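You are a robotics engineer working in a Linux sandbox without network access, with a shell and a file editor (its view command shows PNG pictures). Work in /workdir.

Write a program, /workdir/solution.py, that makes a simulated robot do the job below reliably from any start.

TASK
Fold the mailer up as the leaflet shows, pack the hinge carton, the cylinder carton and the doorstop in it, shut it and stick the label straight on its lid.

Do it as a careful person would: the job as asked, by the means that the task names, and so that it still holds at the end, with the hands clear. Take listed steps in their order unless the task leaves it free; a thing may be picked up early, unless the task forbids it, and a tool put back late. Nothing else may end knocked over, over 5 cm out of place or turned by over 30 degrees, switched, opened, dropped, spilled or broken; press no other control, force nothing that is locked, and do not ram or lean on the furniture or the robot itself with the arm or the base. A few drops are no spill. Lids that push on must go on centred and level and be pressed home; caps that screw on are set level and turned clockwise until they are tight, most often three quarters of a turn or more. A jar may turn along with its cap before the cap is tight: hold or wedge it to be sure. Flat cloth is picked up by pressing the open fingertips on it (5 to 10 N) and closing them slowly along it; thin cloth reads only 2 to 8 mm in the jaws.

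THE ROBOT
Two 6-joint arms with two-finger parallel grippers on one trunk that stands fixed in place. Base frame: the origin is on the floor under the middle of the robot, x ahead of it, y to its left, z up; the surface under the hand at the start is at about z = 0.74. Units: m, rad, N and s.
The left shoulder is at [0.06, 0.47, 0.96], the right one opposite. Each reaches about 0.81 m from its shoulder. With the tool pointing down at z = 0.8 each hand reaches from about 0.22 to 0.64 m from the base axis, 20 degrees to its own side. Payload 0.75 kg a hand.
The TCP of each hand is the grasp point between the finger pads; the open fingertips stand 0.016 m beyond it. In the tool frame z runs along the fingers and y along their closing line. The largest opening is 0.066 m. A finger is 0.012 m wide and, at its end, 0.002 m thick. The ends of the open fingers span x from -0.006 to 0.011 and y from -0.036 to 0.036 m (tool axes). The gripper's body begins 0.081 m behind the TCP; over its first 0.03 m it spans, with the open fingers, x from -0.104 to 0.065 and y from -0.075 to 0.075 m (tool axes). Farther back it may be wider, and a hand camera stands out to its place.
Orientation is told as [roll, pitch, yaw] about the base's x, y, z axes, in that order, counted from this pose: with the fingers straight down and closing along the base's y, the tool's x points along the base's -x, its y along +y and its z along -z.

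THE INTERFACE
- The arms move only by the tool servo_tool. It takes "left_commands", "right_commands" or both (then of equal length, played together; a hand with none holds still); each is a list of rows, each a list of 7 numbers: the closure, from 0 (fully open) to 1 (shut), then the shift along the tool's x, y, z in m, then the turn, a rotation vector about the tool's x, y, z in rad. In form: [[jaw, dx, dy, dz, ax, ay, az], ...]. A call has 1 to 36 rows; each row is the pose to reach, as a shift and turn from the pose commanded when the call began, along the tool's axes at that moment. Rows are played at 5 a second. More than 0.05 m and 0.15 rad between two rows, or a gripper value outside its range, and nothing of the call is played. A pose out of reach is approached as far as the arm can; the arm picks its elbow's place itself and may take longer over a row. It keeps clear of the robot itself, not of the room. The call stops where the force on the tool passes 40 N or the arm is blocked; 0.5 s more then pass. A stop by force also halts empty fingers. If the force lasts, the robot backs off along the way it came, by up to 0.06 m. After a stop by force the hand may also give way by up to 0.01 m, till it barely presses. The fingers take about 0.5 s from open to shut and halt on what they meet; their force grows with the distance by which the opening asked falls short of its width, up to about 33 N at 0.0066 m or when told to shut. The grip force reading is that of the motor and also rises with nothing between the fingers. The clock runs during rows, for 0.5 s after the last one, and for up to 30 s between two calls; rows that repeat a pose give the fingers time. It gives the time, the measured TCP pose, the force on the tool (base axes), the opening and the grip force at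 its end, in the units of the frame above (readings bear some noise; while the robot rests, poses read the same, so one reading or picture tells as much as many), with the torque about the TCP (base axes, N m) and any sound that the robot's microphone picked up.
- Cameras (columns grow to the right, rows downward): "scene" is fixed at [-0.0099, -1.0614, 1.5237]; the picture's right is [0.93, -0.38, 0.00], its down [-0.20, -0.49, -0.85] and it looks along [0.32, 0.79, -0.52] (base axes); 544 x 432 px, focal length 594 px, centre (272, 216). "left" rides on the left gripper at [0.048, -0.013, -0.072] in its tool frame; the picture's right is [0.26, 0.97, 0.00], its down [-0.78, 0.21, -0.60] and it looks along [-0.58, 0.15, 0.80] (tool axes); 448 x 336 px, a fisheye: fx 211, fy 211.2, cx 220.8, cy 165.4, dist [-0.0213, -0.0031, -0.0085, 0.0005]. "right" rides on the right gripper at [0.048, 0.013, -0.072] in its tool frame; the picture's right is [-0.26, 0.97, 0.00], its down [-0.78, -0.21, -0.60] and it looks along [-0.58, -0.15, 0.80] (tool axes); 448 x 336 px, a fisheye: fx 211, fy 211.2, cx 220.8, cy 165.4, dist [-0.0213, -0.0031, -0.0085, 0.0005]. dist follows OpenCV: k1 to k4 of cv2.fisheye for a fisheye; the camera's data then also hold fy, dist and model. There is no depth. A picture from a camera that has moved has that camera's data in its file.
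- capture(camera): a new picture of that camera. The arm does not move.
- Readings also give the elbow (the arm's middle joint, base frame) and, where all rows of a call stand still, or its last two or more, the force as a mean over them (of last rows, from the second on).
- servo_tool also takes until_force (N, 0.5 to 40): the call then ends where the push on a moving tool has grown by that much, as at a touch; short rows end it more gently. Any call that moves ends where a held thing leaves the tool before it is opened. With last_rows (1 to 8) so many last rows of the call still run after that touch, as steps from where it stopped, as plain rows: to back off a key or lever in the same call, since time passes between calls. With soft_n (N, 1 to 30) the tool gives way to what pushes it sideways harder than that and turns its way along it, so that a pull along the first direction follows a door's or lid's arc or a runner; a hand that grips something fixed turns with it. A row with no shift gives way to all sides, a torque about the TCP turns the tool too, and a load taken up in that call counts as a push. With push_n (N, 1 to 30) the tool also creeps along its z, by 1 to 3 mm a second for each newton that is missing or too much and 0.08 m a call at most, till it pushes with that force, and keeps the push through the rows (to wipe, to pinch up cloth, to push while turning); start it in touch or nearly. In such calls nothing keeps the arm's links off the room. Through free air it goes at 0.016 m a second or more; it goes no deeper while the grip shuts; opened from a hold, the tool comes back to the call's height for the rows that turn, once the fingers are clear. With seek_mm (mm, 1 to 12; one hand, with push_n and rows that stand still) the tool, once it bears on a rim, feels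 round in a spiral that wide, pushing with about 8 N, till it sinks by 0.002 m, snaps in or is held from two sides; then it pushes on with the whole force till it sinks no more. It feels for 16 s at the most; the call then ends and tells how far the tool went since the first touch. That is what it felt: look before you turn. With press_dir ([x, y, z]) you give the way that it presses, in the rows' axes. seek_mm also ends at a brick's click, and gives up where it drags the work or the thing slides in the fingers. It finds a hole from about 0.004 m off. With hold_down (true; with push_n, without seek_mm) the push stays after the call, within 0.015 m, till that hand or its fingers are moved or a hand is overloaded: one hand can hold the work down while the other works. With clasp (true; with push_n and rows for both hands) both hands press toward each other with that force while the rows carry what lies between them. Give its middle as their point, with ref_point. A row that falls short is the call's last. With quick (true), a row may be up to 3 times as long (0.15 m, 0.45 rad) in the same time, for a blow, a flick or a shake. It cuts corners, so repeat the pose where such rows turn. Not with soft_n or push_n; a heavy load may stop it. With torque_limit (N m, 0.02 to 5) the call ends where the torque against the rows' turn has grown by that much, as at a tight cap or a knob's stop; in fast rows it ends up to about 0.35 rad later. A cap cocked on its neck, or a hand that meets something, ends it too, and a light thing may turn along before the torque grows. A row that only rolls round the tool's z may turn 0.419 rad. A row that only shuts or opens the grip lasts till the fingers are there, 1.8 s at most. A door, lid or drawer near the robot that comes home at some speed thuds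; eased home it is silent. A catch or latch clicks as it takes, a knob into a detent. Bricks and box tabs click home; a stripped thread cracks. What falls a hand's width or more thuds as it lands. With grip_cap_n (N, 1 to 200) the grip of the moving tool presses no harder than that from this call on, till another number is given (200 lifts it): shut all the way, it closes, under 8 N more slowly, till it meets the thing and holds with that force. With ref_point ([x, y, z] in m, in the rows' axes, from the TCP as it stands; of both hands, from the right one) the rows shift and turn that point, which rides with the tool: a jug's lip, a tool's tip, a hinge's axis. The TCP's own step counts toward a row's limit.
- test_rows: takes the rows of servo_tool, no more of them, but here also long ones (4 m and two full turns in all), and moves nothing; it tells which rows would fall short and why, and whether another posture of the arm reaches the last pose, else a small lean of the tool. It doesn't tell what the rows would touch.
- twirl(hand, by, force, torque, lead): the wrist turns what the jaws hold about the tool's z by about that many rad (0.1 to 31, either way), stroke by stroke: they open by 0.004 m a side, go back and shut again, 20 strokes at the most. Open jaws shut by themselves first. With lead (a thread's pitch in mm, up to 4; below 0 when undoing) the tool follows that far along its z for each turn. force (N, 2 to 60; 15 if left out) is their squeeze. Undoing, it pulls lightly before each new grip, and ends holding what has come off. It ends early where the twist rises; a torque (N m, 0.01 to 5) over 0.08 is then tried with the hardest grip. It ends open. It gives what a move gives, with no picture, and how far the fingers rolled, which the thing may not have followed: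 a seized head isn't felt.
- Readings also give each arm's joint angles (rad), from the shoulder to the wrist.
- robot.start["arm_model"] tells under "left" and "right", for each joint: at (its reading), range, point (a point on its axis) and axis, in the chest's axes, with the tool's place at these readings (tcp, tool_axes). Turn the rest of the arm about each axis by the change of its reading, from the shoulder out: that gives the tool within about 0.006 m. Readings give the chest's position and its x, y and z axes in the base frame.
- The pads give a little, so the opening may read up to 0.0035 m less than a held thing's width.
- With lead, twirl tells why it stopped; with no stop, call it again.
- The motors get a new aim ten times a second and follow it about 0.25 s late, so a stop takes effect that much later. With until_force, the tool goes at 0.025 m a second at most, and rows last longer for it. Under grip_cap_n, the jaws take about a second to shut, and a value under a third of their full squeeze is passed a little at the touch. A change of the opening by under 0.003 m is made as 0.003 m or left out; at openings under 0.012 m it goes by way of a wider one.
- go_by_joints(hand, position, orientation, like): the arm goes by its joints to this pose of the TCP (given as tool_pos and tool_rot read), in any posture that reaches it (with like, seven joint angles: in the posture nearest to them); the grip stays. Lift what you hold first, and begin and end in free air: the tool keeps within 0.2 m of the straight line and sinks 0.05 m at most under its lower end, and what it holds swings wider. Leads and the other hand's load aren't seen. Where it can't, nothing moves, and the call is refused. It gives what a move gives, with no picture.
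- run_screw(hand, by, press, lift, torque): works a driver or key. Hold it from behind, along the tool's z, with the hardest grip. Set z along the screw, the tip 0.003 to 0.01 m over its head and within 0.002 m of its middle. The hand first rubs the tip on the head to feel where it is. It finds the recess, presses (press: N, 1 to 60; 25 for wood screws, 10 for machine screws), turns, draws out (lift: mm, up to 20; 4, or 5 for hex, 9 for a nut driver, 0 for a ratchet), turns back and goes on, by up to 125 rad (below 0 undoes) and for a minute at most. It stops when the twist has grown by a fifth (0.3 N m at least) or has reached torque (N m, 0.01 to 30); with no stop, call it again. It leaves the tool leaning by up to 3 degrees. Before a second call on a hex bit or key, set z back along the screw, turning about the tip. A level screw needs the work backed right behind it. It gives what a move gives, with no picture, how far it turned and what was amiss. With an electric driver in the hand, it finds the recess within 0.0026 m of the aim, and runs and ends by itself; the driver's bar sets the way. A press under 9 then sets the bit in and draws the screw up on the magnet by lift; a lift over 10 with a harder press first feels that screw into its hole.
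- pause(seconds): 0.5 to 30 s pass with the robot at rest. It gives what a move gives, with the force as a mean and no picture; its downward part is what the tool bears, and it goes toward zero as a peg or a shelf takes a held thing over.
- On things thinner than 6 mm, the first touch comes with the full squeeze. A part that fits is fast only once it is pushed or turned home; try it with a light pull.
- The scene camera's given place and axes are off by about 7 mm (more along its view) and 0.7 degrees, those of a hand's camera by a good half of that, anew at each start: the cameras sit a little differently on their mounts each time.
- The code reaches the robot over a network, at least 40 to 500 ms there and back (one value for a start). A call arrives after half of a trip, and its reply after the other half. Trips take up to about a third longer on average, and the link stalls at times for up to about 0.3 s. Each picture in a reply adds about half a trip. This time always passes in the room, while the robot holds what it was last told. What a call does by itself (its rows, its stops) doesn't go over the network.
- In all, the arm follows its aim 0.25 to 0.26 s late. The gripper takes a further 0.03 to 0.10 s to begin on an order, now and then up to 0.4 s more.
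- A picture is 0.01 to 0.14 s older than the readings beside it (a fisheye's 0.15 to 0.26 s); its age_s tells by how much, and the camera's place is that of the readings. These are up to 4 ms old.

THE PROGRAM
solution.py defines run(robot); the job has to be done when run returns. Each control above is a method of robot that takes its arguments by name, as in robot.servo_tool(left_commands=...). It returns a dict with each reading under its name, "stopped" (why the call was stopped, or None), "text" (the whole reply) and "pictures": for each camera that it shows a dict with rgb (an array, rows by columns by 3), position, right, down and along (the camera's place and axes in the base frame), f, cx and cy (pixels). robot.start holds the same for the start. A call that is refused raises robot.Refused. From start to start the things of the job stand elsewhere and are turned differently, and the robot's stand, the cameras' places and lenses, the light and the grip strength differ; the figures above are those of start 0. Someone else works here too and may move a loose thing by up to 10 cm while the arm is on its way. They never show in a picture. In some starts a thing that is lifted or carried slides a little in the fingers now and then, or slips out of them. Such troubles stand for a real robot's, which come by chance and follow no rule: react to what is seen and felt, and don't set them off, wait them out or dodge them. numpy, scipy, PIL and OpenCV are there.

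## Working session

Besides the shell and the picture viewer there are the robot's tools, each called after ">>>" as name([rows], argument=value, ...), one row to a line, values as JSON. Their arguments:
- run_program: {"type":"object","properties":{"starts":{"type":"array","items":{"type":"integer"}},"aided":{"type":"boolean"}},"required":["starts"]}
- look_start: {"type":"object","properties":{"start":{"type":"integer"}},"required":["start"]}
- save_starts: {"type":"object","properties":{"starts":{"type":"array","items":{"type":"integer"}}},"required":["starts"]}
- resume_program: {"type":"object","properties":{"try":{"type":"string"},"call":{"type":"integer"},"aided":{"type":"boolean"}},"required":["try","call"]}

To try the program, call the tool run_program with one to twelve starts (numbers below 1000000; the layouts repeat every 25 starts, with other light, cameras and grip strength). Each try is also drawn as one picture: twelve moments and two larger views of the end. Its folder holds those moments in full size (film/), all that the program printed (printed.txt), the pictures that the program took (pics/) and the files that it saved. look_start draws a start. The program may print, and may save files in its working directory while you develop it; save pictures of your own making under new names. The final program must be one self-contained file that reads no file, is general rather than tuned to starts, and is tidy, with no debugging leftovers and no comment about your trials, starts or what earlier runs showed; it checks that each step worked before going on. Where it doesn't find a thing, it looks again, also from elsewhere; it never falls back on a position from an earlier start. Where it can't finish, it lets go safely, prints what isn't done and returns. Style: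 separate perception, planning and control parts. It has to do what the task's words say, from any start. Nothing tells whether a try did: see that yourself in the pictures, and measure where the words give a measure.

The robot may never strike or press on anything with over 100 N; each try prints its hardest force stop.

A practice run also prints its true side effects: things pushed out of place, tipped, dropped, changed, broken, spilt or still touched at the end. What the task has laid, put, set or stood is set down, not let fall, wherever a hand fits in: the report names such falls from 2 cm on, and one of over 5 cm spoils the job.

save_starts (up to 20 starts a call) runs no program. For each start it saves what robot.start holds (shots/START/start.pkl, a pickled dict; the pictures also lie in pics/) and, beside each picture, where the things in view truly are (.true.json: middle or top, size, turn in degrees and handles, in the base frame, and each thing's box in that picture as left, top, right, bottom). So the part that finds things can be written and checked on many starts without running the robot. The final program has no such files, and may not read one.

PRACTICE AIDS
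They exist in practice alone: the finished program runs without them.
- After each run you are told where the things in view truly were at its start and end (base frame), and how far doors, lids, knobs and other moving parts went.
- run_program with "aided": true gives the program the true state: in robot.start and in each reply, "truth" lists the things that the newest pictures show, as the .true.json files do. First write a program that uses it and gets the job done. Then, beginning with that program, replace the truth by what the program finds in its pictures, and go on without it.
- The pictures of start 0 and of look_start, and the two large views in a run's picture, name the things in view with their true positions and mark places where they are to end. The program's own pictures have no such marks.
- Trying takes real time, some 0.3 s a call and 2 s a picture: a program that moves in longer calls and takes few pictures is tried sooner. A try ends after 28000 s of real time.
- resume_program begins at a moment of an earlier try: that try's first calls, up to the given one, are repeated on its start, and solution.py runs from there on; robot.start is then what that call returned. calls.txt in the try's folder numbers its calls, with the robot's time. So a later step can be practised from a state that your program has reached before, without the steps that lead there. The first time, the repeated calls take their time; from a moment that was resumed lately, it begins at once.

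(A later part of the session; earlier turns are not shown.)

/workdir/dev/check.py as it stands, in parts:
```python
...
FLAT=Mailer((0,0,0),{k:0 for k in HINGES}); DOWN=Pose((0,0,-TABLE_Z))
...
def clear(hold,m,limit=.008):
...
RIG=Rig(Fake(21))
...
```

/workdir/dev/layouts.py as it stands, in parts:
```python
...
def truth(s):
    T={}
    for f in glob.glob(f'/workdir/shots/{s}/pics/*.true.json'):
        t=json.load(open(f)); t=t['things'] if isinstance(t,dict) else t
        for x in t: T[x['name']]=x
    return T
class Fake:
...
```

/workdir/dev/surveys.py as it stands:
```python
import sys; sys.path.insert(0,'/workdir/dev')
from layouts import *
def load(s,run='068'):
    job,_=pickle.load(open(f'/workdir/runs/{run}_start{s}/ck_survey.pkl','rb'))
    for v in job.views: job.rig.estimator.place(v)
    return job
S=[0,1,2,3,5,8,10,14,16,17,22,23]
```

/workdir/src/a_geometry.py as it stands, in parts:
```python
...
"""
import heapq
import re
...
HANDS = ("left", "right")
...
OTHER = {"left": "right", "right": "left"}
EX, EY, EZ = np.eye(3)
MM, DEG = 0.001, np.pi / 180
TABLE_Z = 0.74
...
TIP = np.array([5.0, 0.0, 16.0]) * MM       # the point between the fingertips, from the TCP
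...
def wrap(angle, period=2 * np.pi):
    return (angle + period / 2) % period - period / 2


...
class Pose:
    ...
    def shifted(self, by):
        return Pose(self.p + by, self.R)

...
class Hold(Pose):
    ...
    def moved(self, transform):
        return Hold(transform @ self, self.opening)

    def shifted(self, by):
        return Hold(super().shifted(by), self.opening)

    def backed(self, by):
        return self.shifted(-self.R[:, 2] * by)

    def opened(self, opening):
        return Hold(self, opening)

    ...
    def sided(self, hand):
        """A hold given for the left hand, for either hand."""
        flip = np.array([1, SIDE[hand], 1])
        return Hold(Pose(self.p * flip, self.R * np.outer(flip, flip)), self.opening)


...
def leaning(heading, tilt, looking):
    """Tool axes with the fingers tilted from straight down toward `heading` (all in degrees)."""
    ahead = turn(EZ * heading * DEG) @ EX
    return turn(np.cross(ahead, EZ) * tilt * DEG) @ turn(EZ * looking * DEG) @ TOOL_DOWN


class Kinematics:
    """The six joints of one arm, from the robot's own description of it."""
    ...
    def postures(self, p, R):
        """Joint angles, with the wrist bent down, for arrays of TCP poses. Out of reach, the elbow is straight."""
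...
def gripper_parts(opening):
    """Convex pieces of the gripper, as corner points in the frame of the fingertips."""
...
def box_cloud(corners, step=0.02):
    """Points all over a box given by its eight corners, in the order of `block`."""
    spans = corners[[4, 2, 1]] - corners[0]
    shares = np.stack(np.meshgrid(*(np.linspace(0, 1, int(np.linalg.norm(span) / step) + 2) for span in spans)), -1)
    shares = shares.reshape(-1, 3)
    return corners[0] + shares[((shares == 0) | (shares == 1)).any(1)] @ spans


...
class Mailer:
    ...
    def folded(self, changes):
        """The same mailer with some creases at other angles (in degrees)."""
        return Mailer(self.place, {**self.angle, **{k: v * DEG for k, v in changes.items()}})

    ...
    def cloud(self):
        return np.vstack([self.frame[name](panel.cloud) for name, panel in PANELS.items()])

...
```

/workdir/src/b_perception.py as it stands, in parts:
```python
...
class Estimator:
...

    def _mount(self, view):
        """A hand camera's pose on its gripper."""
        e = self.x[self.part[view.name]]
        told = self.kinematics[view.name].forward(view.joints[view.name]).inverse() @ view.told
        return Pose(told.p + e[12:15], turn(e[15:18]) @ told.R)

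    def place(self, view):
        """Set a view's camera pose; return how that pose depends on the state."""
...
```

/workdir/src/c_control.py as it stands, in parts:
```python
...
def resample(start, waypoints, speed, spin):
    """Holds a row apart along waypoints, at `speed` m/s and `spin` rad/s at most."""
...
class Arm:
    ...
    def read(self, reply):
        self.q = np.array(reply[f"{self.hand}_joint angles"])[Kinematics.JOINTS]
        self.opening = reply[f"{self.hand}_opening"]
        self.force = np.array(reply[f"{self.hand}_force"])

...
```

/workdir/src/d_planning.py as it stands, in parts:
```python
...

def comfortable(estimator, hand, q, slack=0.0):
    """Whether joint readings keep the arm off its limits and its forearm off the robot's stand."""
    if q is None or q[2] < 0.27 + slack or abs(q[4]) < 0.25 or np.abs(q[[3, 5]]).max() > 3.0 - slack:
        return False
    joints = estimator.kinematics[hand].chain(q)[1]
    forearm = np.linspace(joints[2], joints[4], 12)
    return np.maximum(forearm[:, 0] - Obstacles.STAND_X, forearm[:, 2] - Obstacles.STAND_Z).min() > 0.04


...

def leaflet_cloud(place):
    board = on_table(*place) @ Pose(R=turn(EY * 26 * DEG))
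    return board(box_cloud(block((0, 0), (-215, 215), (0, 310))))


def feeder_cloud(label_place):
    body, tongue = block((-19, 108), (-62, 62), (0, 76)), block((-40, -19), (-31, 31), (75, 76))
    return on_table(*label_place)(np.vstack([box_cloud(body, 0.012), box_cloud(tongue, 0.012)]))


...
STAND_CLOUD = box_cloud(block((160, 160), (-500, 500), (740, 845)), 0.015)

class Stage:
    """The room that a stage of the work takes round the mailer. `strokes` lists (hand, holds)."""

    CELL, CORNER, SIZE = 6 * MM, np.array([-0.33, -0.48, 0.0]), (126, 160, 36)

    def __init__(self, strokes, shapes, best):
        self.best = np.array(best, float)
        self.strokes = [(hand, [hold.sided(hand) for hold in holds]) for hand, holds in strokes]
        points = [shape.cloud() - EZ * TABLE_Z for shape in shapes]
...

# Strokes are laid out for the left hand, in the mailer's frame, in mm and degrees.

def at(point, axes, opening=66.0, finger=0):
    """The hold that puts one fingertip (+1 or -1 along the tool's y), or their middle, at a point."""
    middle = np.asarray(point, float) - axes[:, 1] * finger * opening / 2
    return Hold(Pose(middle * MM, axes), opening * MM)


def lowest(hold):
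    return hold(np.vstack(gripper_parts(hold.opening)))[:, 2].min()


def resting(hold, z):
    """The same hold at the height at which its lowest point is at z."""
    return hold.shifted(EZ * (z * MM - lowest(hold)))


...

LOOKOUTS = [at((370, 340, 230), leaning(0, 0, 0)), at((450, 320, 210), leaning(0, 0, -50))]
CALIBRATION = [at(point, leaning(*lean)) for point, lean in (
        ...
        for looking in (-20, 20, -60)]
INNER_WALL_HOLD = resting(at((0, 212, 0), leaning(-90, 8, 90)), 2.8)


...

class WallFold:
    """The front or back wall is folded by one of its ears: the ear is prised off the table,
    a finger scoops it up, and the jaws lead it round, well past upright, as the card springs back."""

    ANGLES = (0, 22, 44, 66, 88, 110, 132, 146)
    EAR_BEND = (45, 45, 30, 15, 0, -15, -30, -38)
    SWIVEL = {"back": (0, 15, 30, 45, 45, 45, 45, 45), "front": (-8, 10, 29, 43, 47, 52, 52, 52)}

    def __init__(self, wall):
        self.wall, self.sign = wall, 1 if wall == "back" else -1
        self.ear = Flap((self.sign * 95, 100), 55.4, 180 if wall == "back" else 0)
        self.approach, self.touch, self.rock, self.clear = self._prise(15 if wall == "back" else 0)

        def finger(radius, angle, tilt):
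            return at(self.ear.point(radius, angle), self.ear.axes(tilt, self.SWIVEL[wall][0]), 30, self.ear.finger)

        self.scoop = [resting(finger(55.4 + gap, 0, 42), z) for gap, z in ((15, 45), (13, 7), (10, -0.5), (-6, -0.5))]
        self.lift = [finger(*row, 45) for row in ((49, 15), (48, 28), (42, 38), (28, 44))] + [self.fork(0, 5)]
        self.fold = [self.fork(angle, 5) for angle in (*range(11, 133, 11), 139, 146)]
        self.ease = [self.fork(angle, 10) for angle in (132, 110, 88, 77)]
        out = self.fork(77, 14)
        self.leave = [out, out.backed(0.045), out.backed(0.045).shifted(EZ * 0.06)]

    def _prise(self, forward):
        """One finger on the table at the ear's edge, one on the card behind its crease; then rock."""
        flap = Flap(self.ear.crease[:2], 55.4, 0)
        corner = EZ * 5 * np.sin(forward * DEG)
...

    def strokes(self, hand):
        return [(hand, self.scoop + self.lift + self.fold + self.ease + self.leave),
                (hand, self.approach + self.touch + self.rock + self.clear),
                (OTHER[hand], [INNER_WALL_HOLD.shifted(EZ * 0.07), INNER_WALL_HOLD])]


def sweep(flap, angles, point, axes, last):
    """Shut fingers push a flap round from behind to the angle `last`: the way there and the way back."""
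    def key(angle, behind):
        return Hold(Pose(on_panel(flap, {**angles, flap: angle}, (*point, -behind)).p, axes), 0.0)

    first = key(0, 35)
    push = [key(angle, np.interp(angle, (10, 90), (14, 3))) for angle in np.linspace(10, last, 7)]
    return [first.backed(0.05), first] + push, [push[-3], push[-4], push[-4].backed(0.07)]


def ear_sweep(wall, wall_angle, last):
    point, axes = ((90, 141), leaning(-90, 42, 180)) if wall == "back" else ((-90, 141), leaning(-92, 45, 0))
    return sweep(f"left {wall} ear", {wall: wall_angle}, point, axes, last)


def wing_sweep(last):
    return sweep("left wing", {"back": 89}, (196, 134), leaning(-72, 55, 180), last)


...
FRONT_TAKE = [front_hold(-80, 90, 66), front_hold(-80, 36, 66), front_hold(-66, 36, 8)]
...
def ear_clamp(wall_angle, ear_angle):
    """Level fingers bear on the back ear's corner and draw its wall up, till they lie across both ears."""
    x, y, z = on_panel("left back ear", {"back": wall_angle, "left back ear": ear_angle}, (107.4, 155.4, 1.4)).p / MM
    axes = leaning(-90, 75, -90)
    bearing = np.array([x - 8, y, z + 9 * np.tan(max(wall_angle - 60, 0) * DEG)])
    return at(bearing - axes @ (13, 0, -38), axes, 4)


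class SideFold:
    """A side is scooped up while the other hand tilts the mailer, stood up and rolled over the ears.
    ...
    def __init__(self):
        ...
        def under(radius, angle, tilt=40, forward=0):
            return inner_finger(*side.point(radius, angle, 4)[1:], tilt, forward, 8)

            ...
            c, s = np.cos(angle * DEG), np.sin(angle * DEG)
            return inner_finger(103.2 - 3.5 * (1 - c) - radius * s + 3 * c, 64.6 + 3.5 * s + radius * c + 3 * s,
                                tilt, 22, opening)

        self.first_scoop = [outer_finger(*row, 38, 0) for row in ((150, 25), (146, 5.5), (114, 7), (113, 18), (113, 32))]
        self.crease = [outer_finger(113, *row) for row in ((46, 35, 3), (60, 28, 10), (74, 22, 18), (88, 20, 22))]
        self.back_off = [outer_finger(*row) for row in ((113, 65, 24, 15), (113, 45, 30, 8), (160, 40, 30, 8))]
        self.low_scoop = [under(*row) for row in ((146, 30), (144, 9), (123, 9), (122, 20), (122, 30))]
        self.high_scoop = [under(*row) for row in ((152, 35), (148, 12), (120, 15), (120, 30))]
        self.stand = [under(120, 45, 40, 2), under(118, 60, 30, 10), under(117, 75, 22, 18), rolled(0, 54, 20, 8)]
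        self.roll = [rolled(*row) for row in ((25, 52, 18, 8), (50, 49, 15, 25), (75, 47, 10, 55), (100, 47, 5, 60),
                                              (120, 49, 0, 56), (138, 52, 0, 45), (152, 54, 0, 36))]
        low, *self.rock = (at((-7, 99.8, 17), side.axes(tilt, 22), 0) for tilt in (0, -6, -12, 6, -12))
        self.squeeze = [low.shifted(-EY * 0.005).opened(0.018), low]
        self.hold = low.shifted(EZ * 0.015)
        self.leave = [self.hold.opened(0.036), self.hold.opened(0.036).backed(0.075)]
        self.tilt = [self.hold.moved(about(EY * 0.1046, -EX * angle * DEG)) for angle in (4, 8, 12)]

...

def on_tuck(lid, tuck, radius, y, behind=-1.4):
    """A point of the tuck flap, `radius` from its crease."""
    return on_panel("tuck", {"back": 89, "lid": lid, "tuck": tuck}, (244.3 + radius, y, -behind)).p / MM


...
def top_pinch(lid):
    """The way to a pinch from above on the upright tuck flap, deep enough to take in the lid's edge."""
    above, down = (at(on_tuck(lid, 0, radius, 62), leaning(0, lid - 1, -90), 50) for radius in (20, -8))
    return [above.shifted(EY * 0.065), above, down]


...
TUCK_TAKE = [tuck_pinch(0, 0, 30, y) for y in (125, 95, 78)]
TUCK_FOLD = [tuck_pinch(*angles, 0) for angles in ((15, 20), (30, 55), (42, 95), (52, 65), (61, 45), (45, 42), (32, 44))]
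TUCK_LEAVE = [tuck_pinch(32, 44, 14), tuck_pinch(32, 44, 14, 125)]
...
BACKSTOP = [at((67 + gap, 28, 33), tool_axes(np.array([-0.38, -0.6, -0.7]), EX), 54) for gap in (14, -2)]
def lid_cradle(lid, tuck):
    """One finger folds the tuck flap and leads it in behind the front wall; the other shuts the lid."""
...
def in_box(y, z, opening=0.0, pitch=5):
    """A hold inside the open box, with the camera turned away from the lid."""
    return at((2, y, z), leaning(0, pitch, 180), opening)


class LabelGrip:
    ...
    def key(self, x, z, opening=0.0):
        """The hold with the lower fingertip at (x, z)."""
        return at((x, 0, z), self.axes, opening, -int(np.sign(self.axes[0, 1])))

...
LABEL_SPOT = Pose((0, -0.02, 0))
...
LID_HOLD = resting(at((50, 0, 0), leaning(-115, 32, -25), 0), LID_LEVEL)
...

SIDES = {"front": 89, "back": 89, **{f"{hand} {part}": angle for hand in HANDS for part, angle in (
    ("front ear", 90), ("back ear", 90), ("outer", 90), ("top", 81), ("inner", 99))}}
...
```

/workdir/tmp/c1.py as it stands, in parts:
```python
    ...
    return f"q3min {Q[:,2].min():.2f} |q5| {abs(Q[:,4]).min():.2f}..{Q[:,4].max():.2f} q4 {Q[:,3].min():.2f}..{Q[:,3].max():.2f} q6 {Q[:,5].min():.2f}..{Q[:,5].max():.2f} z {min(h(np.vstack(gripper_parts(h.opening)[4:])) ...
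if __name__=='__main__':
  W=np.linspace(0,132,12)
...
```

View /workdir/tmp/a.png

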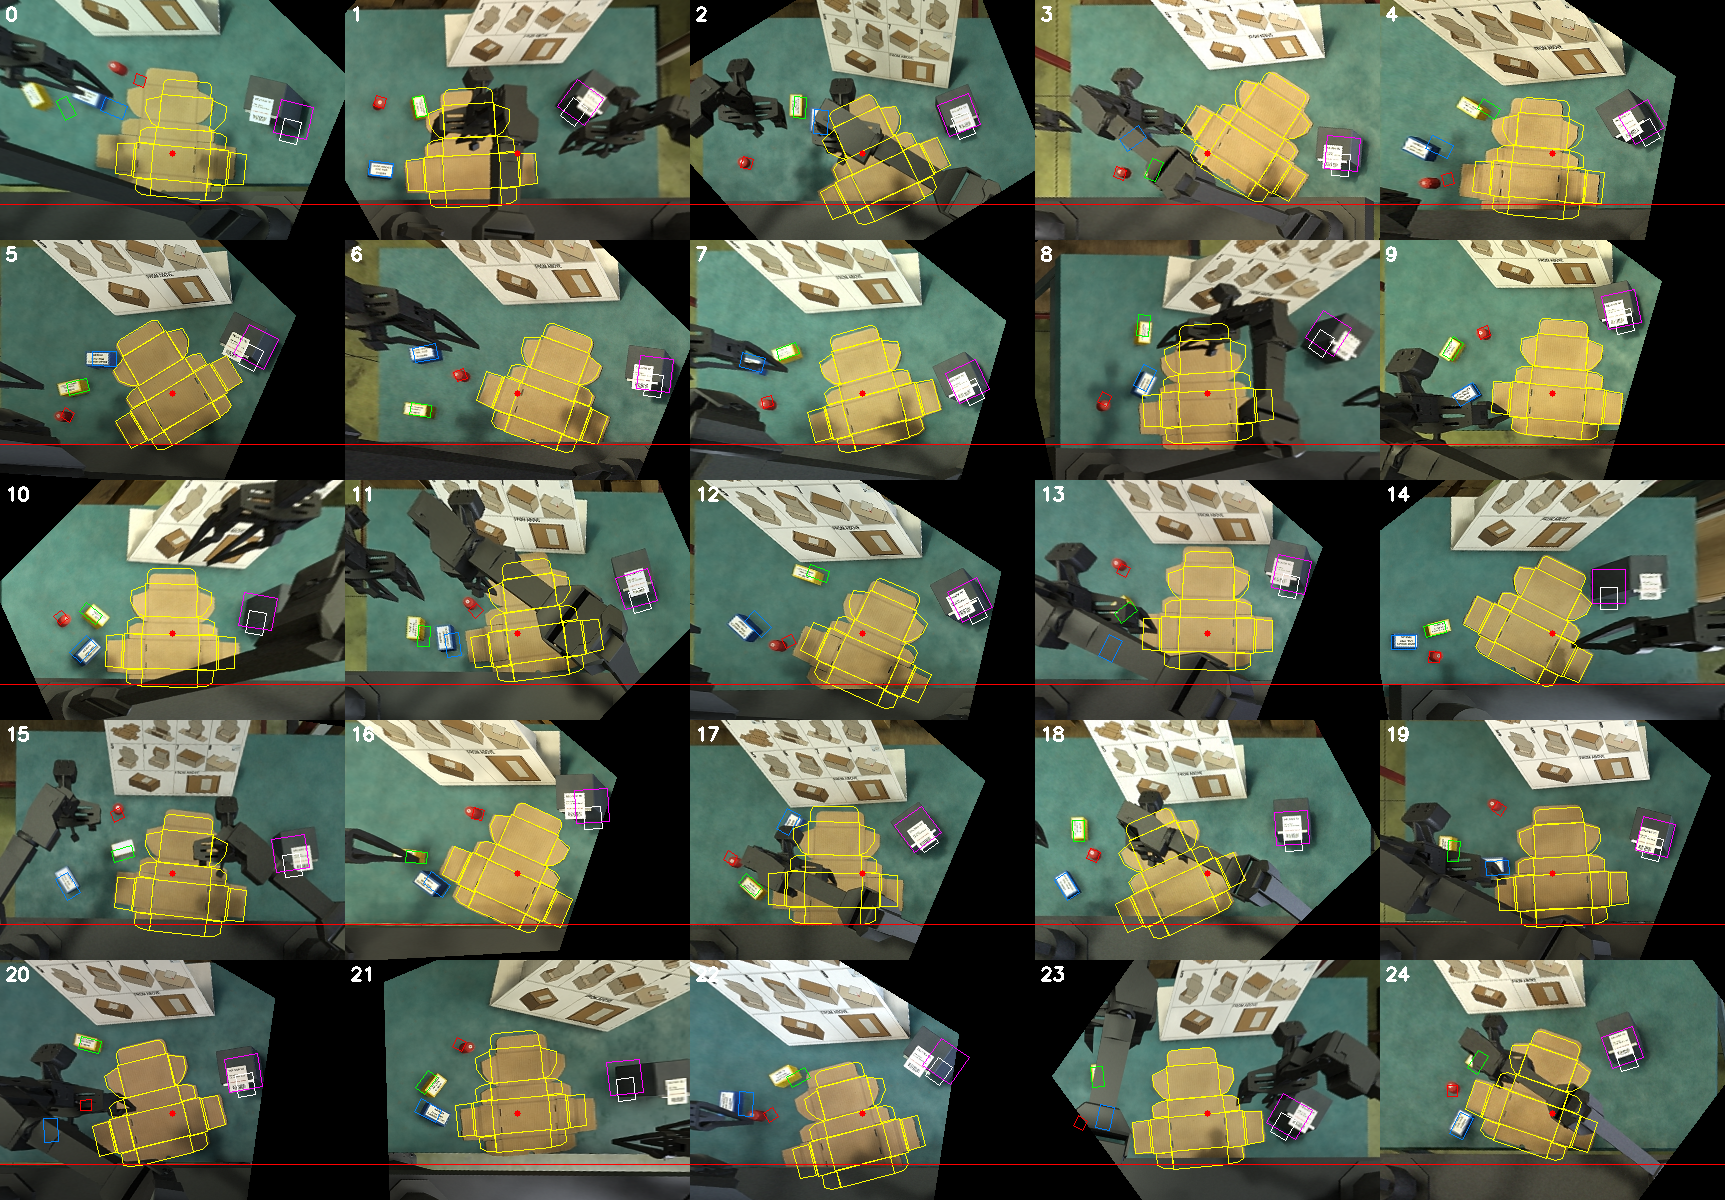

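```bash
cd /workdir && cat > tmp/t1.py <<'E'
import sys; sys.path.insert(0,'/workdir/dev')
from check import *
print(RIG.arms['left'].kinematics.limits)
def sw(wall,wa,last,axes,h='right'):
    point=(90,141) if wall=='back' else (-90,141)
    a,b=sweep(f'left {wall} ear',{wall:wa},point,axes,last)
    angs=[0,0]+list(np.linspace(10,last,7))
    worst={}
    for k,e in zip(a,angs):
        m=FLAT.folded({'back':48,'lid':-8,'front':60,f'left {wall} ear':e})
        print(f'{e:4.0f}',k.p*1e3,f'low {lowest(k)*1e3:.0f}',*clear(k,m,.012))
for look in (150,180,210):
    print('back look',look); sw('back',48,165,leaning(-90,42,look))
for look in (-30,0,30):
    print('front look',look); sw('front',60,160,leaning(-92,45,look))
E
python tmp/t1.py
```

```text
[[-3.1  3.1]
 [-1.8  1.2]
 [ 0.   3.1]
 [-3.1  3.1]
 [-1.8  2.2]
 [-3.1  3.1]]
back look 150
   0 [107.6 174.5  35.4] low 33
   0 [107.6 141.   -1.8] low -5 Lback ear:f++2 Lwing:eye+7
  10 [ 86.5 143.1  17.2] low 14 Lback ear:f+-5 Lback ear:f-+4
  36 [ 69.9 140.2  32.2] low 29 Lback ear:f++0 Lback ear:f-+8
  62 [ 56.7 126.8  44.1] low 41 Lback ear:f++4 Lback ear:f-+5
  88 [ 50.3 106.5  49.8] low 47 Lback ear:f++0 Lback ear:f-+2
 113 [51.3 87.8 48.9] low 46 Lback ear:f++0 Lback ear:f-+0
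 139 [58.2 71.9 42.7] low 40 Lback ear:f-+0 Lback ear:f++0
 165 [69.5 61.5 32.5] low 30 back:f++8 back:f-+8 lid:f-+10 Lback ear:f--0 Lback ear:f++0 Lwing:body+8 Lwing:eye+10
back look 180
   0 [107.6 174.5  35.4] low 34
   0 [107.6 141.   -1.8] low -3 Lback ear:f+-3 Lback ear:f-+6
  10 [ 86.5 143.1  17.2] low 16 Lback ear:f+-5 Lback ear:f--1
  36 [ 69.9 140.2  32.2] low 31 Lback ear:f+-2 Lback ear:f-+3
  62 [ 56.7 126.8  44.1] low 43 Lback ear:f++2 Lback ear:f-+4
  88 [ 50.3 106.5  49.8] low 49 Lback ear:f++2 Lback ear:f-+3
 113 [51.3 87.8 48.9] low 48 Lback ear:f++1 Lback ear:f-+1
 139 [58.2 71.9 42.7] low 41 Lback ear:f++0 Lback ear:f-+1
 165 [69.5 61.5 32.5] low 31 back:f++7 back:f-+7 Lback ear:f+-0 Lback ear:f--0 Lwing:eye+1
back look 210
   0 [107.6 174.5  35.4] low 33
   0 [107.6 141.   -1.8] low -5 Lback ear:f+-2 Lback ear:f-+1 Lwing:body+7
  10 [ 86.5 143.1  17.2] low 14 Lback ear:f+-6 Lback ear:f--4
  36 [ 69.9 140.2  32.2] low 29 Lback ear:f+-4 Lback ear:f-+0
  62 [ 56.7 126.8  44.1] low 41 Lback ear:f+-0 Lback ear:f-+3
  88 [ 50.3 106.5  49.8] low 47 Lback ear:f++0 Lback ear:f-+1
 113 [51.3 87.8 48.9] low 46 Lback ear:f++2 Lback ear:f-+2
 139 [58.2 71.9 42.7] low 40 Lback ear:f++1 Lback ear:f-+1
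 165 [69.5 61.5 32.5] low 30 back:f++8 back:f-+8 Lback ear:f+-0 Lback ear:f-+0 Lwing:eye+4
front look -30
   0 [-106.   176.3   43.2] low 40
   0 [-107.3  141.     7.9] low 5 Lfront ear:f++4 Lfront ear:f-+4
  10 [-82.7 143.1  22.1] low 19 Lfront ear:f--6 Lfront ear:f+-3
  35 [-63.9 140.4  32.9] low 30 Lfront ear:f--2 Lfront ear:f++1
  60 [-48.7 127.9  41.7] low 39 Lfront ear:f-+1 Lfront ear:f++3
  85 [-40.8 108.6  46.3] low 43 Lfront ear:f-+1 Lfront ear:f++1
 110 [-41.1  90.1  46.1] low 43 Lfront ear:f-+2 Lfront ear:f++2
 135 [-47.9  74.1  42.1] low 39 Lfront ear:f-+0 Lfront ear:f++1
 160 [-60.   63.   35.2] low 32 front:f++10 front:f-+11 Lfront ear:f--1 Lfront ear:f++0
front look 0
   0 [-106.   176.3   43.2] low 42
   0 [-107.3  141.     7.9] low 6 Lfront ear:f-+1 Lfront ear:f++8
  10 [-82.7 143.1  22.1] low 21 Lfront ear:f--5 Lfront ear:f+-0
  35 [-63.9 140.4  32.9] low 31 Lfront ear:f--1 Lfront ear:f++3
  60 [-48.7 127.9  41.7] low 40 Lfront ear:f-+2 Lfront ear:f++4
  85 [-40.8 108.6  46.3] low 45 Lfront ear:f-+2 Lfront ear:f++2
 110 [-41.1  90.1  46.1] low 45 Lfront ear:f-+0 Lfront ear:f++2
 135 [-47.9  74.1  42.1] low 41 Lfront ear:f-+0 Lfront ear:f++0
 160 [-60.   63.   35.2] low 34 front:f++9 front:f-+9 Lfront ear:f+-1 Lfront ear:f--1
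front look 30
   0 [-106.   176.3   43.2] low 40
   0 [-107.3  141.     7.9] low 5 Lfront ear:f-+6
  10 [-82.7 143.1  22.1] low 19 Lfront ear:f--3 Lfront ear:f++4
  35 [-63.9 140.4  32.9] low 30 Lfront ear:f-+3 Lfront ear:f++7
  60 [-48.7 127.9  41.7] low 39 Lfront ear:f-+5 Lfront ear:f++5
  85 [-40.8 108.6  46.3] low 43 Lfront ear:f-+1 Lfront ear:f++2
 110 [-41.1  90.1  46.1] low 43 Lfront ear:f-+0 Lfront ear:f++1
 135 [-47.9  74.1  42.1] low 39 Lfront ear:f+-0 Lfront ear:f-+0
 160 [-60.   63.   35.2] low 32 front:f++8 front:f-+10 Lfront ear:f+-1 Lfront ear:f-+0
```

```bash
cd /workdir && cp src/d_planning.py tmp/d_planning_v2.py && python - <<'E'
s=open('src/d_planning.py').read()
a=s.index('def comfortable('); b=s.index('def leaflet_cloud')
s=s[:a]+'''def slack(estimator, hand, holds, frames=None):
    """How freely an arm goes through some holds, from 0 (not at all) to 1; for each of some frames, if given."""
    p, R = np.array([hold.p for hold in holds]), np.array([hold.R for hold in holds])
    if frames is not None:
        p, R = frames[0][:, None] + p @ frames[1].transpose(0, 2, 1), frames[1][:, None] @ R
    q = estimator.postures(hand, p, R)
    low, high = estimator.kinematics[hand].limits.T
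    low = np.maximum(low, (-4, -4, Kinematics.STRAIGHT, -4, 0.2, -4))
    room = (np.minimum(q - low, high - q) / (0.3, 0.1, 0.35, 0.3, 0.2, 0.3)).min((-1, -2))
    return (room * (np.abs(np.diff(q, axis=-2)).max((-1, -2), initial=0) < 2.5)).clip(0, 1)


'''+s[b:]
a=s.index('class Stage:'); b=s.index('# Strokes are laid out')
s=s[:a]+'''def table_frames(places):
    """The origins and the axes of frames on the table, for an array of places (x, y, yaw)."""
    x, y, yaw = np.transpose(places)
    return np.column_stack([x, y, 0 * x + TABLE_Z]), Rotation.from_rotvec(yaw[:, None] * EZ).as_matrix()


class Work:
    """One way to do a step. `strokes` lists what the hands do, as (hand, holds laid out for the left hand);
    `shapes` lists the shapes that the mailer takes."""

    CELL, CORNER, SIZE = 6 * MM, np.array([-0.33, -0.48, 0.0]), (126, 160, 36)

    def __init__(self, strokes, shapes):
        self.strokes = [(hand, [hold.sided(hand) for hold in holds]) for hand, holds in strokes]
        self.shapes = shapes

    @functools.cached_property
    def distance(self):
        """For each cell round the mailer, how far off the room is that the work takes (mm)."""
        points = [folded(shape).cloud() - EZ * TABLE_Z for shape in self.shapes]
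        shares = np.linspace(0, 1, 5)[:, None, None, None]
        fingers, body = gripper_parts(0)[:4], np.vstack([box_cloud(part, 0.01) for part in gripper_parts(0)[4:]])
        fingers = [(part[:, None] * shares + part[None] * (1 - shares)).reshape(-1, 3) for part in fingers]
        for _, holds in self.strokes:
            for hold in holds[:1] + resample(holds[0], holds[1:] or holds, 0.08, 0.5):
                spread = [finger + EY * side * hold.opening / 2 for finger, side in zip(fingers, (1, 1, -1, -1))]
                points.append(hold(np.vstack(spread + [body])))
        free = np.ones(self.SIZE, bool)
        cells = np.round((np.vstack(points) - self.CORNER) / self.CELL).astype(int)
        cells[:, 2] = cells[:, 2].clip(0)
        free[tuple(cells[((cells >= 0) & (cells < self.SIZE)).all(1)].T)] = False
        return (distance_transform_edt(free) * self.CELL / MM).clip(0, 100).astype(np.uint8)

    def room(self, places, points):
        """How near the work comes to each point (columns), with the mailer at each place (rows)."""
        origins, axes = table_frames(places)
        cells = ((points - origins[:, None]) @ axes - self.CORNER) / self.CELL + EZ * 1e-3
        return map_coordinates(self.distance, np.moveaxis(cells, -1, 0), float, order=1, cval=100) * MM

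    def cost(self, estimator, places, fixed):
        """How awkward the work is with the mailer at each place; infinite where it cannot be done."""
        frames = table_frames(places)
        free = np.min([slack(estimator, hand, holds, frames) for hand, holds in self.strokes], 0)
        room = np.zeros(len(places))
        room[free > 0] = self.room(places[free > 0], fixed).min(1)
        cost = 3 * (1 - free) ** 2 + 4 * ((0.028 - room).clip(0) / 0.02) ** 2
        return np.where(room > 0.007, cost, np.inf)


class Sites:
    """Where the mailer should lie for each step, so that the arms reach and it is seldom moved."""

    GRID = np.mgrid[0.285:0.41:0.01, -0.08:0.19:0.015, -30:31:5].reshape(3, -1).T * (1, 1, DEG)
    SCALE, MOVE = np.array([0.04, 0.12, 25 * DEG]), 1.2

    def __init__(self, estimator, steps, fixed):
        self.estimator, self.steps, self.fixed = estimator, steps, np.vstack([STAND_CLOUD, *fixed])
        self.costs = {step: self.rate(step, self.GRID).min(0) for step in steps}

    def rate(self, step, places):
        odd = 0.15 * (((places - (0.36, 0.02, 0)) / self.SCALE) ** 2).sum(1)
        return np.array([work.cost(self.estimator, places, self.fixed) + odd + 0.05 * k
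                         for k, work in enumerate(self.steps[step])])

    def course(self, first, place):
        """For a step and all that follow it: the mailer's place and the way to work there."""
        steps = list(self.steps)[list(self.steps).index(first):]
        places = np.vstack([place, self.GRID])
        values = [np.zeros(len(places))]
        for step in steps[::-1]:
            here = np.r_[self.rate(step, places[:1]).min(0), self.costs[step]].clip(0, 100)
            values.insert(0, here + np.minimum(values[0], values[0].min() + self.MOVE))
        k, course = 0, []
        for step, value in zip(steps, values):
            if value[k] > value.min() + self.MOVE:
                k = np.argmin(value + 0.1 * np.linalg.norm((places - places[k]) / self.SCALE, axis=1))
            course.append((places[k], self.steps[step][self.rate(step, places[k:k + 1]).argmin()]))
        return course


'''+s[b:]
s=s.replace('''INNER_WALL_HOLD = resting(at((0, 212, 0), leaning(-90, 8, 90)), 2.8)
''','''

def side_hold(y):
    """Open fingertips that bear on the flat side, to keep the mailer in place."""
    return resting(at((0, y, 0), leaning(-90, 2, 90)), 2.8)
''')
s=s.replace('class WallFold:','class WallFold(Work):').replace('''    def __init__(self, wall):
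        self.wall, self.sign = wall, 1 if wall == "back" else -1
''','''    def __init__(self, wall, hand, held_at):
        self.wall, self.hand, self.sign = wall, hand, 1 if wall == "back" else -1
        self.holder = side_hold(held_at)
''').replace('''        self.leave = [out, out.backed(0.045), out.backed(0.045).shifted(EZ * 0.06)]
''','''        self.leave = [out, out.backed(0.045), out.backed(0.045).shifted(EZ * 0.06)]
        super().__init__([(hand, self.approach + self.touch + self.rock + self.clear), (OTHER[hand], [self.holder]),
                          (hand, self.scoop + self.lift + self.fold + self.ease + self.leave)],
                         [{"back": angle} for angle in (0, 15, 30, 45)] if wall == "back" else [WALLS_UP])
''')
a=s.index('    def strokes(self, hand):\n        return [(hand, self.scoop'); b=s.index('def sweep(')
s=s[:a].rstrip()+'\n\n\n'+s[b:]
s=s.replace('''    first = key(0, 35)
''','''    first = key(0, 35)
    first = resting(first, max(lowest(first) / MM, 3))
''')
a=s.index('def ear_sweep('); b=s.index('def wing_sweep')
s=s[:a]+'''class EarSweep(Work):
    """An ear is pushed flat against the inside of its wall, so that it stays square to it."""

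    def __init__(self, wall, hand, swivel, held_at):
        self.wall, self.hand, self.swivel, self.name = wall, hand, swivel, f"{hand} {wall} ear"
        self.holder = side_hold(held_at) if held_at else SIDE_FOLD.hold
        shape = WALLS_UP if held_at else HALF_TRAY
        super().__init__([(hand, sum(self.stroke(shape[wall], 165), [])), (OTHER[hand], [self.holder])], [shape])

    def stroke(self, wall_angle, last):
        x, axes = (90, (-90, 42, 180 + self.swivel)) if self.wall == "back" else (-90, (-92, 45, self.swivel))
        return sweep(f"left {self.wall} ear", {self.wall: wall_angle}, (x, 141), leaning(*axes), last)


'''+s[b:]
s=s.replace('''        self.high_scoop = [under(*row) for row in ((152, 35), (148, 12), (120, 15), (120, 30))]
''','''        self.high_scoop = [under(*row) for row in ((190, 42), (168, 30), (118, 44))]
''').replace("for angle in (4, 8, 12)]","for angle in (6, 12, 18, 24)]")
a=s.index('    def strokes(self, hand):\n        rolling'); b=s.index('def on_tuck')
s=s[:a].rstrip()+'''
        self.rolling = self.stand + self.roll + self.squeeze + self.rock + self.leave
        self.clamp = [ear_clamp(50, 82).shifted(EZ * 0.05 + EY * 0.03)] + [ear_clamp(angle, 82) for angle in (50, 70, 92)]


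SIDE_FOLD = SideFold()


'''+s[b:]
a=s.index('SIDES = {')
s=s[:a]+'''
def make_steps():
    """For each step that needs the mailer at a fitting place, the ways to do it."""
    steps, side = {}, SIDE_FOLD
    for wall in ("back", "front"):
        steps[wall] = [WallFold(wall, hand, held_at) for hand in HANDS for held_at in (212, 182)]
    for hand in HANDS:
        for wall in ("front", "back"):
            steps[f"{hand} {wall} ear"] = [EarSweep(wall, hand, swivel, 200) for swivel in (0, -30, 30)]
    steps["left crease"] = [Work([("left", side.first_scoop + side.crease + side.back_off), ("right", FRONT_TAKE)], [WALLS_UP])]
    steps["left side"] = [Work([("left", side.low_scoop + side.rolling), ("left", FRONT_TAKE), ("right", side.clamp)],
                               [WALLS_UP])]
    steps["right side"] = [Work([("right", side.high_scoop + side.rolling), ("left", [side.hold] + side.tilt)], [HALF_TRAY])]
    strokes = [("right", sum(lid_cradle(27, 45), [])), ("left", BACKSTOP), ("right", TUCK_TAKE + TUCK_FOLD + TUCK_LEAVE),
               ("left", [LID_HOLD.moved(LABEL_SPOT)]), ("left", [in_box(-43, 5, 50, 8), in_box(38, 5, 60, 8)])]
    strokes += [(hand, holds) for hand in HANDS for holds in (top_pinch(0), wing_sweep(174)[0])]
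    steps["box"] = [Work(strokes, [TRAY])]
    return steps
'''
s=s.replace('''LOOKOUTS = [''','''def rolled_side(hand):
    return {f"{hand} {part}": angle for part, angle in (("front ear", 90), ("back ear", 90), ("outer", 90), ("top", 81), ("inner", 99))}


WALLS_UP = {"front": 60, "back": 50, "lid": -8}
HALF_TRAY = {"front": 89, "back": 89, "lid": -4, **rolled_side("left")}
TRAY = {**HALF_TRAY, **rolled_side("right")}
SHUT_LID = {"lid": 91, "tuck": 89, "left wing": 89, "right wing": 89}

LOOKOUTS = [''')
open('src/d_planning.py','w').write(s)
s=open('src/a_geometry.py').read().replace('import heapq','import functools\nimport heapq'); open('src/a_geometry.py','w').write(s)
s=open('src/b_perception.py').read()
s=s.replace('''    def _mount(self, view):''','''    def postures(self, hand, p, R):
        """As joints_for, for arrays of fingertip poses, whether in reach or not."""
        e = self.x[self.part[hand]]
        return self.kinematics[hand].postures(p - e[6:9] - R @ (TIP + e[9:12]), R) - e[:6]

    def _mount(self, view):''')
open('src/b_perception.py','w').write(s)
E
cat > dev/sites.py <<'E'
import sys; sys.path.insert(0,'/workdir/dev')
from surveys import *
LF=pickle.load(open('/workdir/tmp/leaflets.pkl','rb')); rig=Rig(Fake(21)); est=rig.estimator
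LP=[np.array([*truth(s)['label']['centre'][:2],wrap((truth(s)['label']['yaw']+90)*DEG)]) for s in range(25)]
MP=[np.array([*truth(s)['mailer']['centre'][:2],wrap((truth(s)['mailer']['yaw']+90)*DEG)]) for s in range(25)]
FIX=[np.vstack([leaflet_cloud(LF[s]),feeder_cloud(LP[s])]) for s in range(25)]
if __name__=='__main__':
  steps=make_steps()
  for s in map(int,sys.argv[1:]) if sys.argv[1:] else range(25):
    t=time.time(); S=Sites(est,steps,[FIX[s]]); c=S.course('back',MP[s]); out=''; last=None
    for n,(p,w) in zip(steps,c):
        if last is None or (p!=last).any(): out+=' [%d %d %d]'%tuple(np.round(p*[1e3,1e3,1/DEG]))
        last=p; r=S.rate(n,p[None]).min(); out+=' %s%d'%(''.join(x[0] for x in n.split()),steps[n].index(w))+('' if r<.8 else '(%.1f)'%r)
    print(s,'%.0fs'%(time.time()-t),out,flush=True)
E
python dev/sites.py 21 23 10
```

```text
21 8s  [375 40 -5] b0 f0 lfe0 lbe0 rfe0 rbe1 lc0 ls0 [375 40 25] rs0 [355 10 0] b0
23 7s  [305 70 0] b0(1.2) [365 115 0] f1 lfe0 lbe0 rfe1 rbe1 lc0 ls0(1.3) [365 25 25] rs0 [345 10 -5] b0(2.2)
10 7s  [315 85 -5] b0(0.9) [375 100 5] f1 lfe0 lbe0 rfe0 rbe1 lc0 ls0(0.9) [395 55 30] rs0 [355 10 0] b0
```

```bash
cd /workdir && cat > tmp/t1.py <<'E'
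import sys; sys.path.insert(0,'/workdir/dev')
from sites import *
steps=make_steps()
def why(w,p):
    fr=table_frames(np.array([p])*[1e-3,1e-3,DEG])
    for h,H in w.strokes:
        P,R=np.array([k.p for k in H]),np.array([k.R for k in H])
        q=est.postures(h,fr[0][0]+P@fr[1][0].T,fr[1][0]@R)
        print(h,len(H),'slack %.2f'%slack(est,h,H,fr)[0],'elbow min %.2f@%d'%(q[:,2].min(),q[:,2].argmin()),'q3',q[:,3].min().round(2),q[:,3].max().round(2),'q4',q[:,4].min().round(2),q[:,4].max().round(2),'q5',q[:,5].min().round(2),q[:,5].max().round(2))
    print('stand room',w.room(np.array([p])*[1e-3,1e-3,DEG],STAND_CLOUD).min())
for n in ('left side','right side','box'):
    print(n); why(steps[n][0],(375,60,0))
E
python tmp/t1.py
```

```text
left side
left 24 slack 0.65 elbow min 1.80@19 q3 -0.65 1.23 q4 0.33 0.82 q5 -0.95 1.49
left 3 slack 1.00 elbow min 1.77@2 q3 0.0 0.0 q4 0.83 0.98 q5 2.52 2.55
right 4 slack 1.00 elbow min 1.68@1 q3 1.86 2.08 q4 1.0 1.03 q5 -2.7 -2.47
stand room 0.06049899999999999
right side
right 22 slack 1.00 elbow min 1.23@17 q3 -0.49 1.19 q4 0.42 1.1 q5 -0.52 1.43
left 5 slack -0.00 elbow min 1.95@0 q3 -0.64 2.63 q4 0.05 0.56 q5 -1.79 1.48
stand room 0.09991649999999999
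box
right 13 slack 1.00 elbow min 0.69@0 q3 -0.91 0.21 q4 0.79 1.28 q5 -0.57 0.21
left 2 slack 1.00 elbow min 1.09@0 q3 0.84 0.86 q4 1.22 1.27 q5 -0.05 -0.02
right 12 slack 1.00 elbow min 1.67@2 q3 1.93 2.29 q4 1.19 1.34 q5 -2.02 0.72
left 1 slack 1.00 elbow min 1.19@0 q3 0.63 0.63 q4 1.07 1.07 q5 -0.06 -0.06
left 2 slack 1.00 elbow min 1.18@0 q3 -0.16 -0.14 q4 0.79 1.0 q5 -2.11 -2.06
left 3 slack 1.00 elbow min 0.99@1 q3 0.01 0.01 q4 1.43 1.55 q5 -0.93 -0.83
left 9 slack 1.00 elbow min 2.01@1 q3 1.39 1.79 q4 0.56 0.81 q5 2.08 2.3
right 3 slack 0.00 elbow min 0.20@1 q3 0.01 0.01 q4 1.73 1.9 q5 -0.75 -0.68
right 9 slack 0.85 elbow min 1.70@8 q3 1.47 1.85 q4 0.37 0.6 q5 2.21 2.52
stand room 0.045775830845771144
```

```bash
cd /workdir && python - <<'E'
s=open('src/d_planning.py').read()
s=s.replace('''        self.hold = low.shifted(EZ * 0.015)
        self.leave = [self.hold.opened(0.036), self.hold.opened(0.036).backed(0.075)]
''','''        self.leave = [low.shifted(EZ * 0.015).opened(0.036), low.shifted(EZ * 0.015).opened(0.036).backed(0.075)]
        self.hold = at((-7, 99.8, 32), leaning(0, 8, 180), 0)
''')
open('src/d_planning.py','w').write(s)
E
(python dev/sites.py 0 1 2 3 4 5 6 7 8 9 10 11 12 > tmp/o1 &  python dev/sites.py 13 14 15 16 17 18 19 20 21 22 23 24 > tmp/o2; wait); cat tmp/o1 tmp/o2
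```

```text
0 8s  [322 -31 -5] b2(0.9) [365 -5 0] f0 lfe0 lbe1 rfe0 rbe1 lc0 ls0 rs0 b0
1 7s  [365 160 0] b0 f0 lfe0 lbe0 rfe0 rbe2 [355 40 -5] lc0 ls0 [365 -5 0] rs0 b0
2 7s  [315 70 0] b0 [355 70 0] f0 lfe0 lbe0 rfe0 rbe1 [365 -5 0] lc0 ls0 rs0 b0
3 6s  [335 40 -10] b0 [365 -5 0] f0 lfe0 lbe1 rfe0 rbe1 lc0 ls0 rs0 b0
4 7s  [335 190 15] b0(3.2) [385 85 5] f0 lfe0 lbe0 rfe0 rbe1 lc0 ls0 [365 -5 0] rs0(1.0) b0
5 7s  [325 70 0] b0 [355 115 0] f0 lfe0 lbe0 rfe0 rbe1 [365 -5 0] lc0 ls0 rs0 b0
6 6s  [345 40 -10] b0 [365 -5 0] f0 lfe0 lbe1 rfe0 rbe1 lc0 ls0 rs0 b0
7 7s  [335 40 -10] b0 [365 25 0] f1 lfe0 lbe0 rfe0 rbe1 lc0 ls0 [365 -5 0] rs0(1.0) b0
8 7s  [355 55 -5] b0 f0 lfe0 lbe0 [365 -5 0] rfe0 rbe1 lc0 ls0 rs0 b0
9 6s  [326 -16 -5] b2(1.2) [365 -5 0] f0 lfe0 lbe1 rfe0 rbe1 lc0 ls0 rs0 b0
10 7s  [315 85 -5] b0(0.9) [375 100 5] f1 lfe0 lbe0 rfe0 rbe1 lc0 ls0(0.9) [325 -20 -5] rs0(1.3) [355 10 0] b0
11 7s  [305 55 0] b0(1.1) [365 -5 0] f0 lfe0 lbe1 rfe0 rbe1 lc0 ls0 rs0 b0
12 6s  [305 55 0] b0(1.1) [355 40 0] f0 lfe0 lbe0 rfe0 rbe1 [355 -5 0] lc0 ls0 rs0(0.9) b0
13 8s  [335 40 -10] b0 [365 100 0] f0 lfe0 lbe0 rfe0 rbe1 [365 -5 0] lc0 ls0 rs0 b0
14 7s  [315 70 0] b0 [355 100 0] f1 lfe0 lbe0 rfe0 [355 190 -5] rbe2 [365 85 0] lc0 ls0(0.9) [365 -5 0] rs0 b0
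15 7s  [305 55 0] b0(1.1) [355 10 0] f0 lfe0 lbe0 rfe0 rbe1 lc0 ls0 rs0 b0
16 7s  [355 100 0] b0 f0 lfe0 lbe0 rfe0 rbe1 [365 -5 0] lc0 ls0 rs0 b0
17 7s  [305 55 0] b0(1.1) [355 85 0] f1 lfe0 lbe0 rfe0 [355 175 -5] rbe2 [355 70 -5] lc0 ls0 [345 -5 0] rs0(0.9) b0
18 7s  [305 25 5] b0(3.7) [365 115 0] f0 lfe0 lbe0 rfe0 rbe1 [365 -5 0] lc0 ls0 rs0 b0
19 7s  [325 70 0] b0 [355 55 0] f0 lfe0 lbe0 rfe0 rbe1 [365 -5 0] lc0 ls0 rs0 b0
20 7s  [355 145 0] b0 f0 lfe0 lbe0 rfe0 rbe2 [365 40 -5] lc0 ls0 [355 10 0] rs0(0.8) b0
21 7s  [355 70 0] b0 f0 lfe0 lbe0 rfe0 rbe1 [355 -5 0] lc0 ls0 rs0 b0
22 7s  [295 55 0] b0(4.0) [355 115 0] f0 lfe0 lbe0 rfe0 rbe1 [365 -5 0] lc0 ls0 rs0 b0
23 7s  [305 70 0] b0(1.2) [365 115 0] f1 lfe0 lbe0 rfe1 rbe1 lc0 ls0(1.3) [405 -50 30] rs0 [345 10 -5] b0(2.2)
24 6s  [355 115 0] b0 f0 lfe0 lbe0 rfe0 rbe1 [365 -5 0] lc0 ls0 rs0 b0
```

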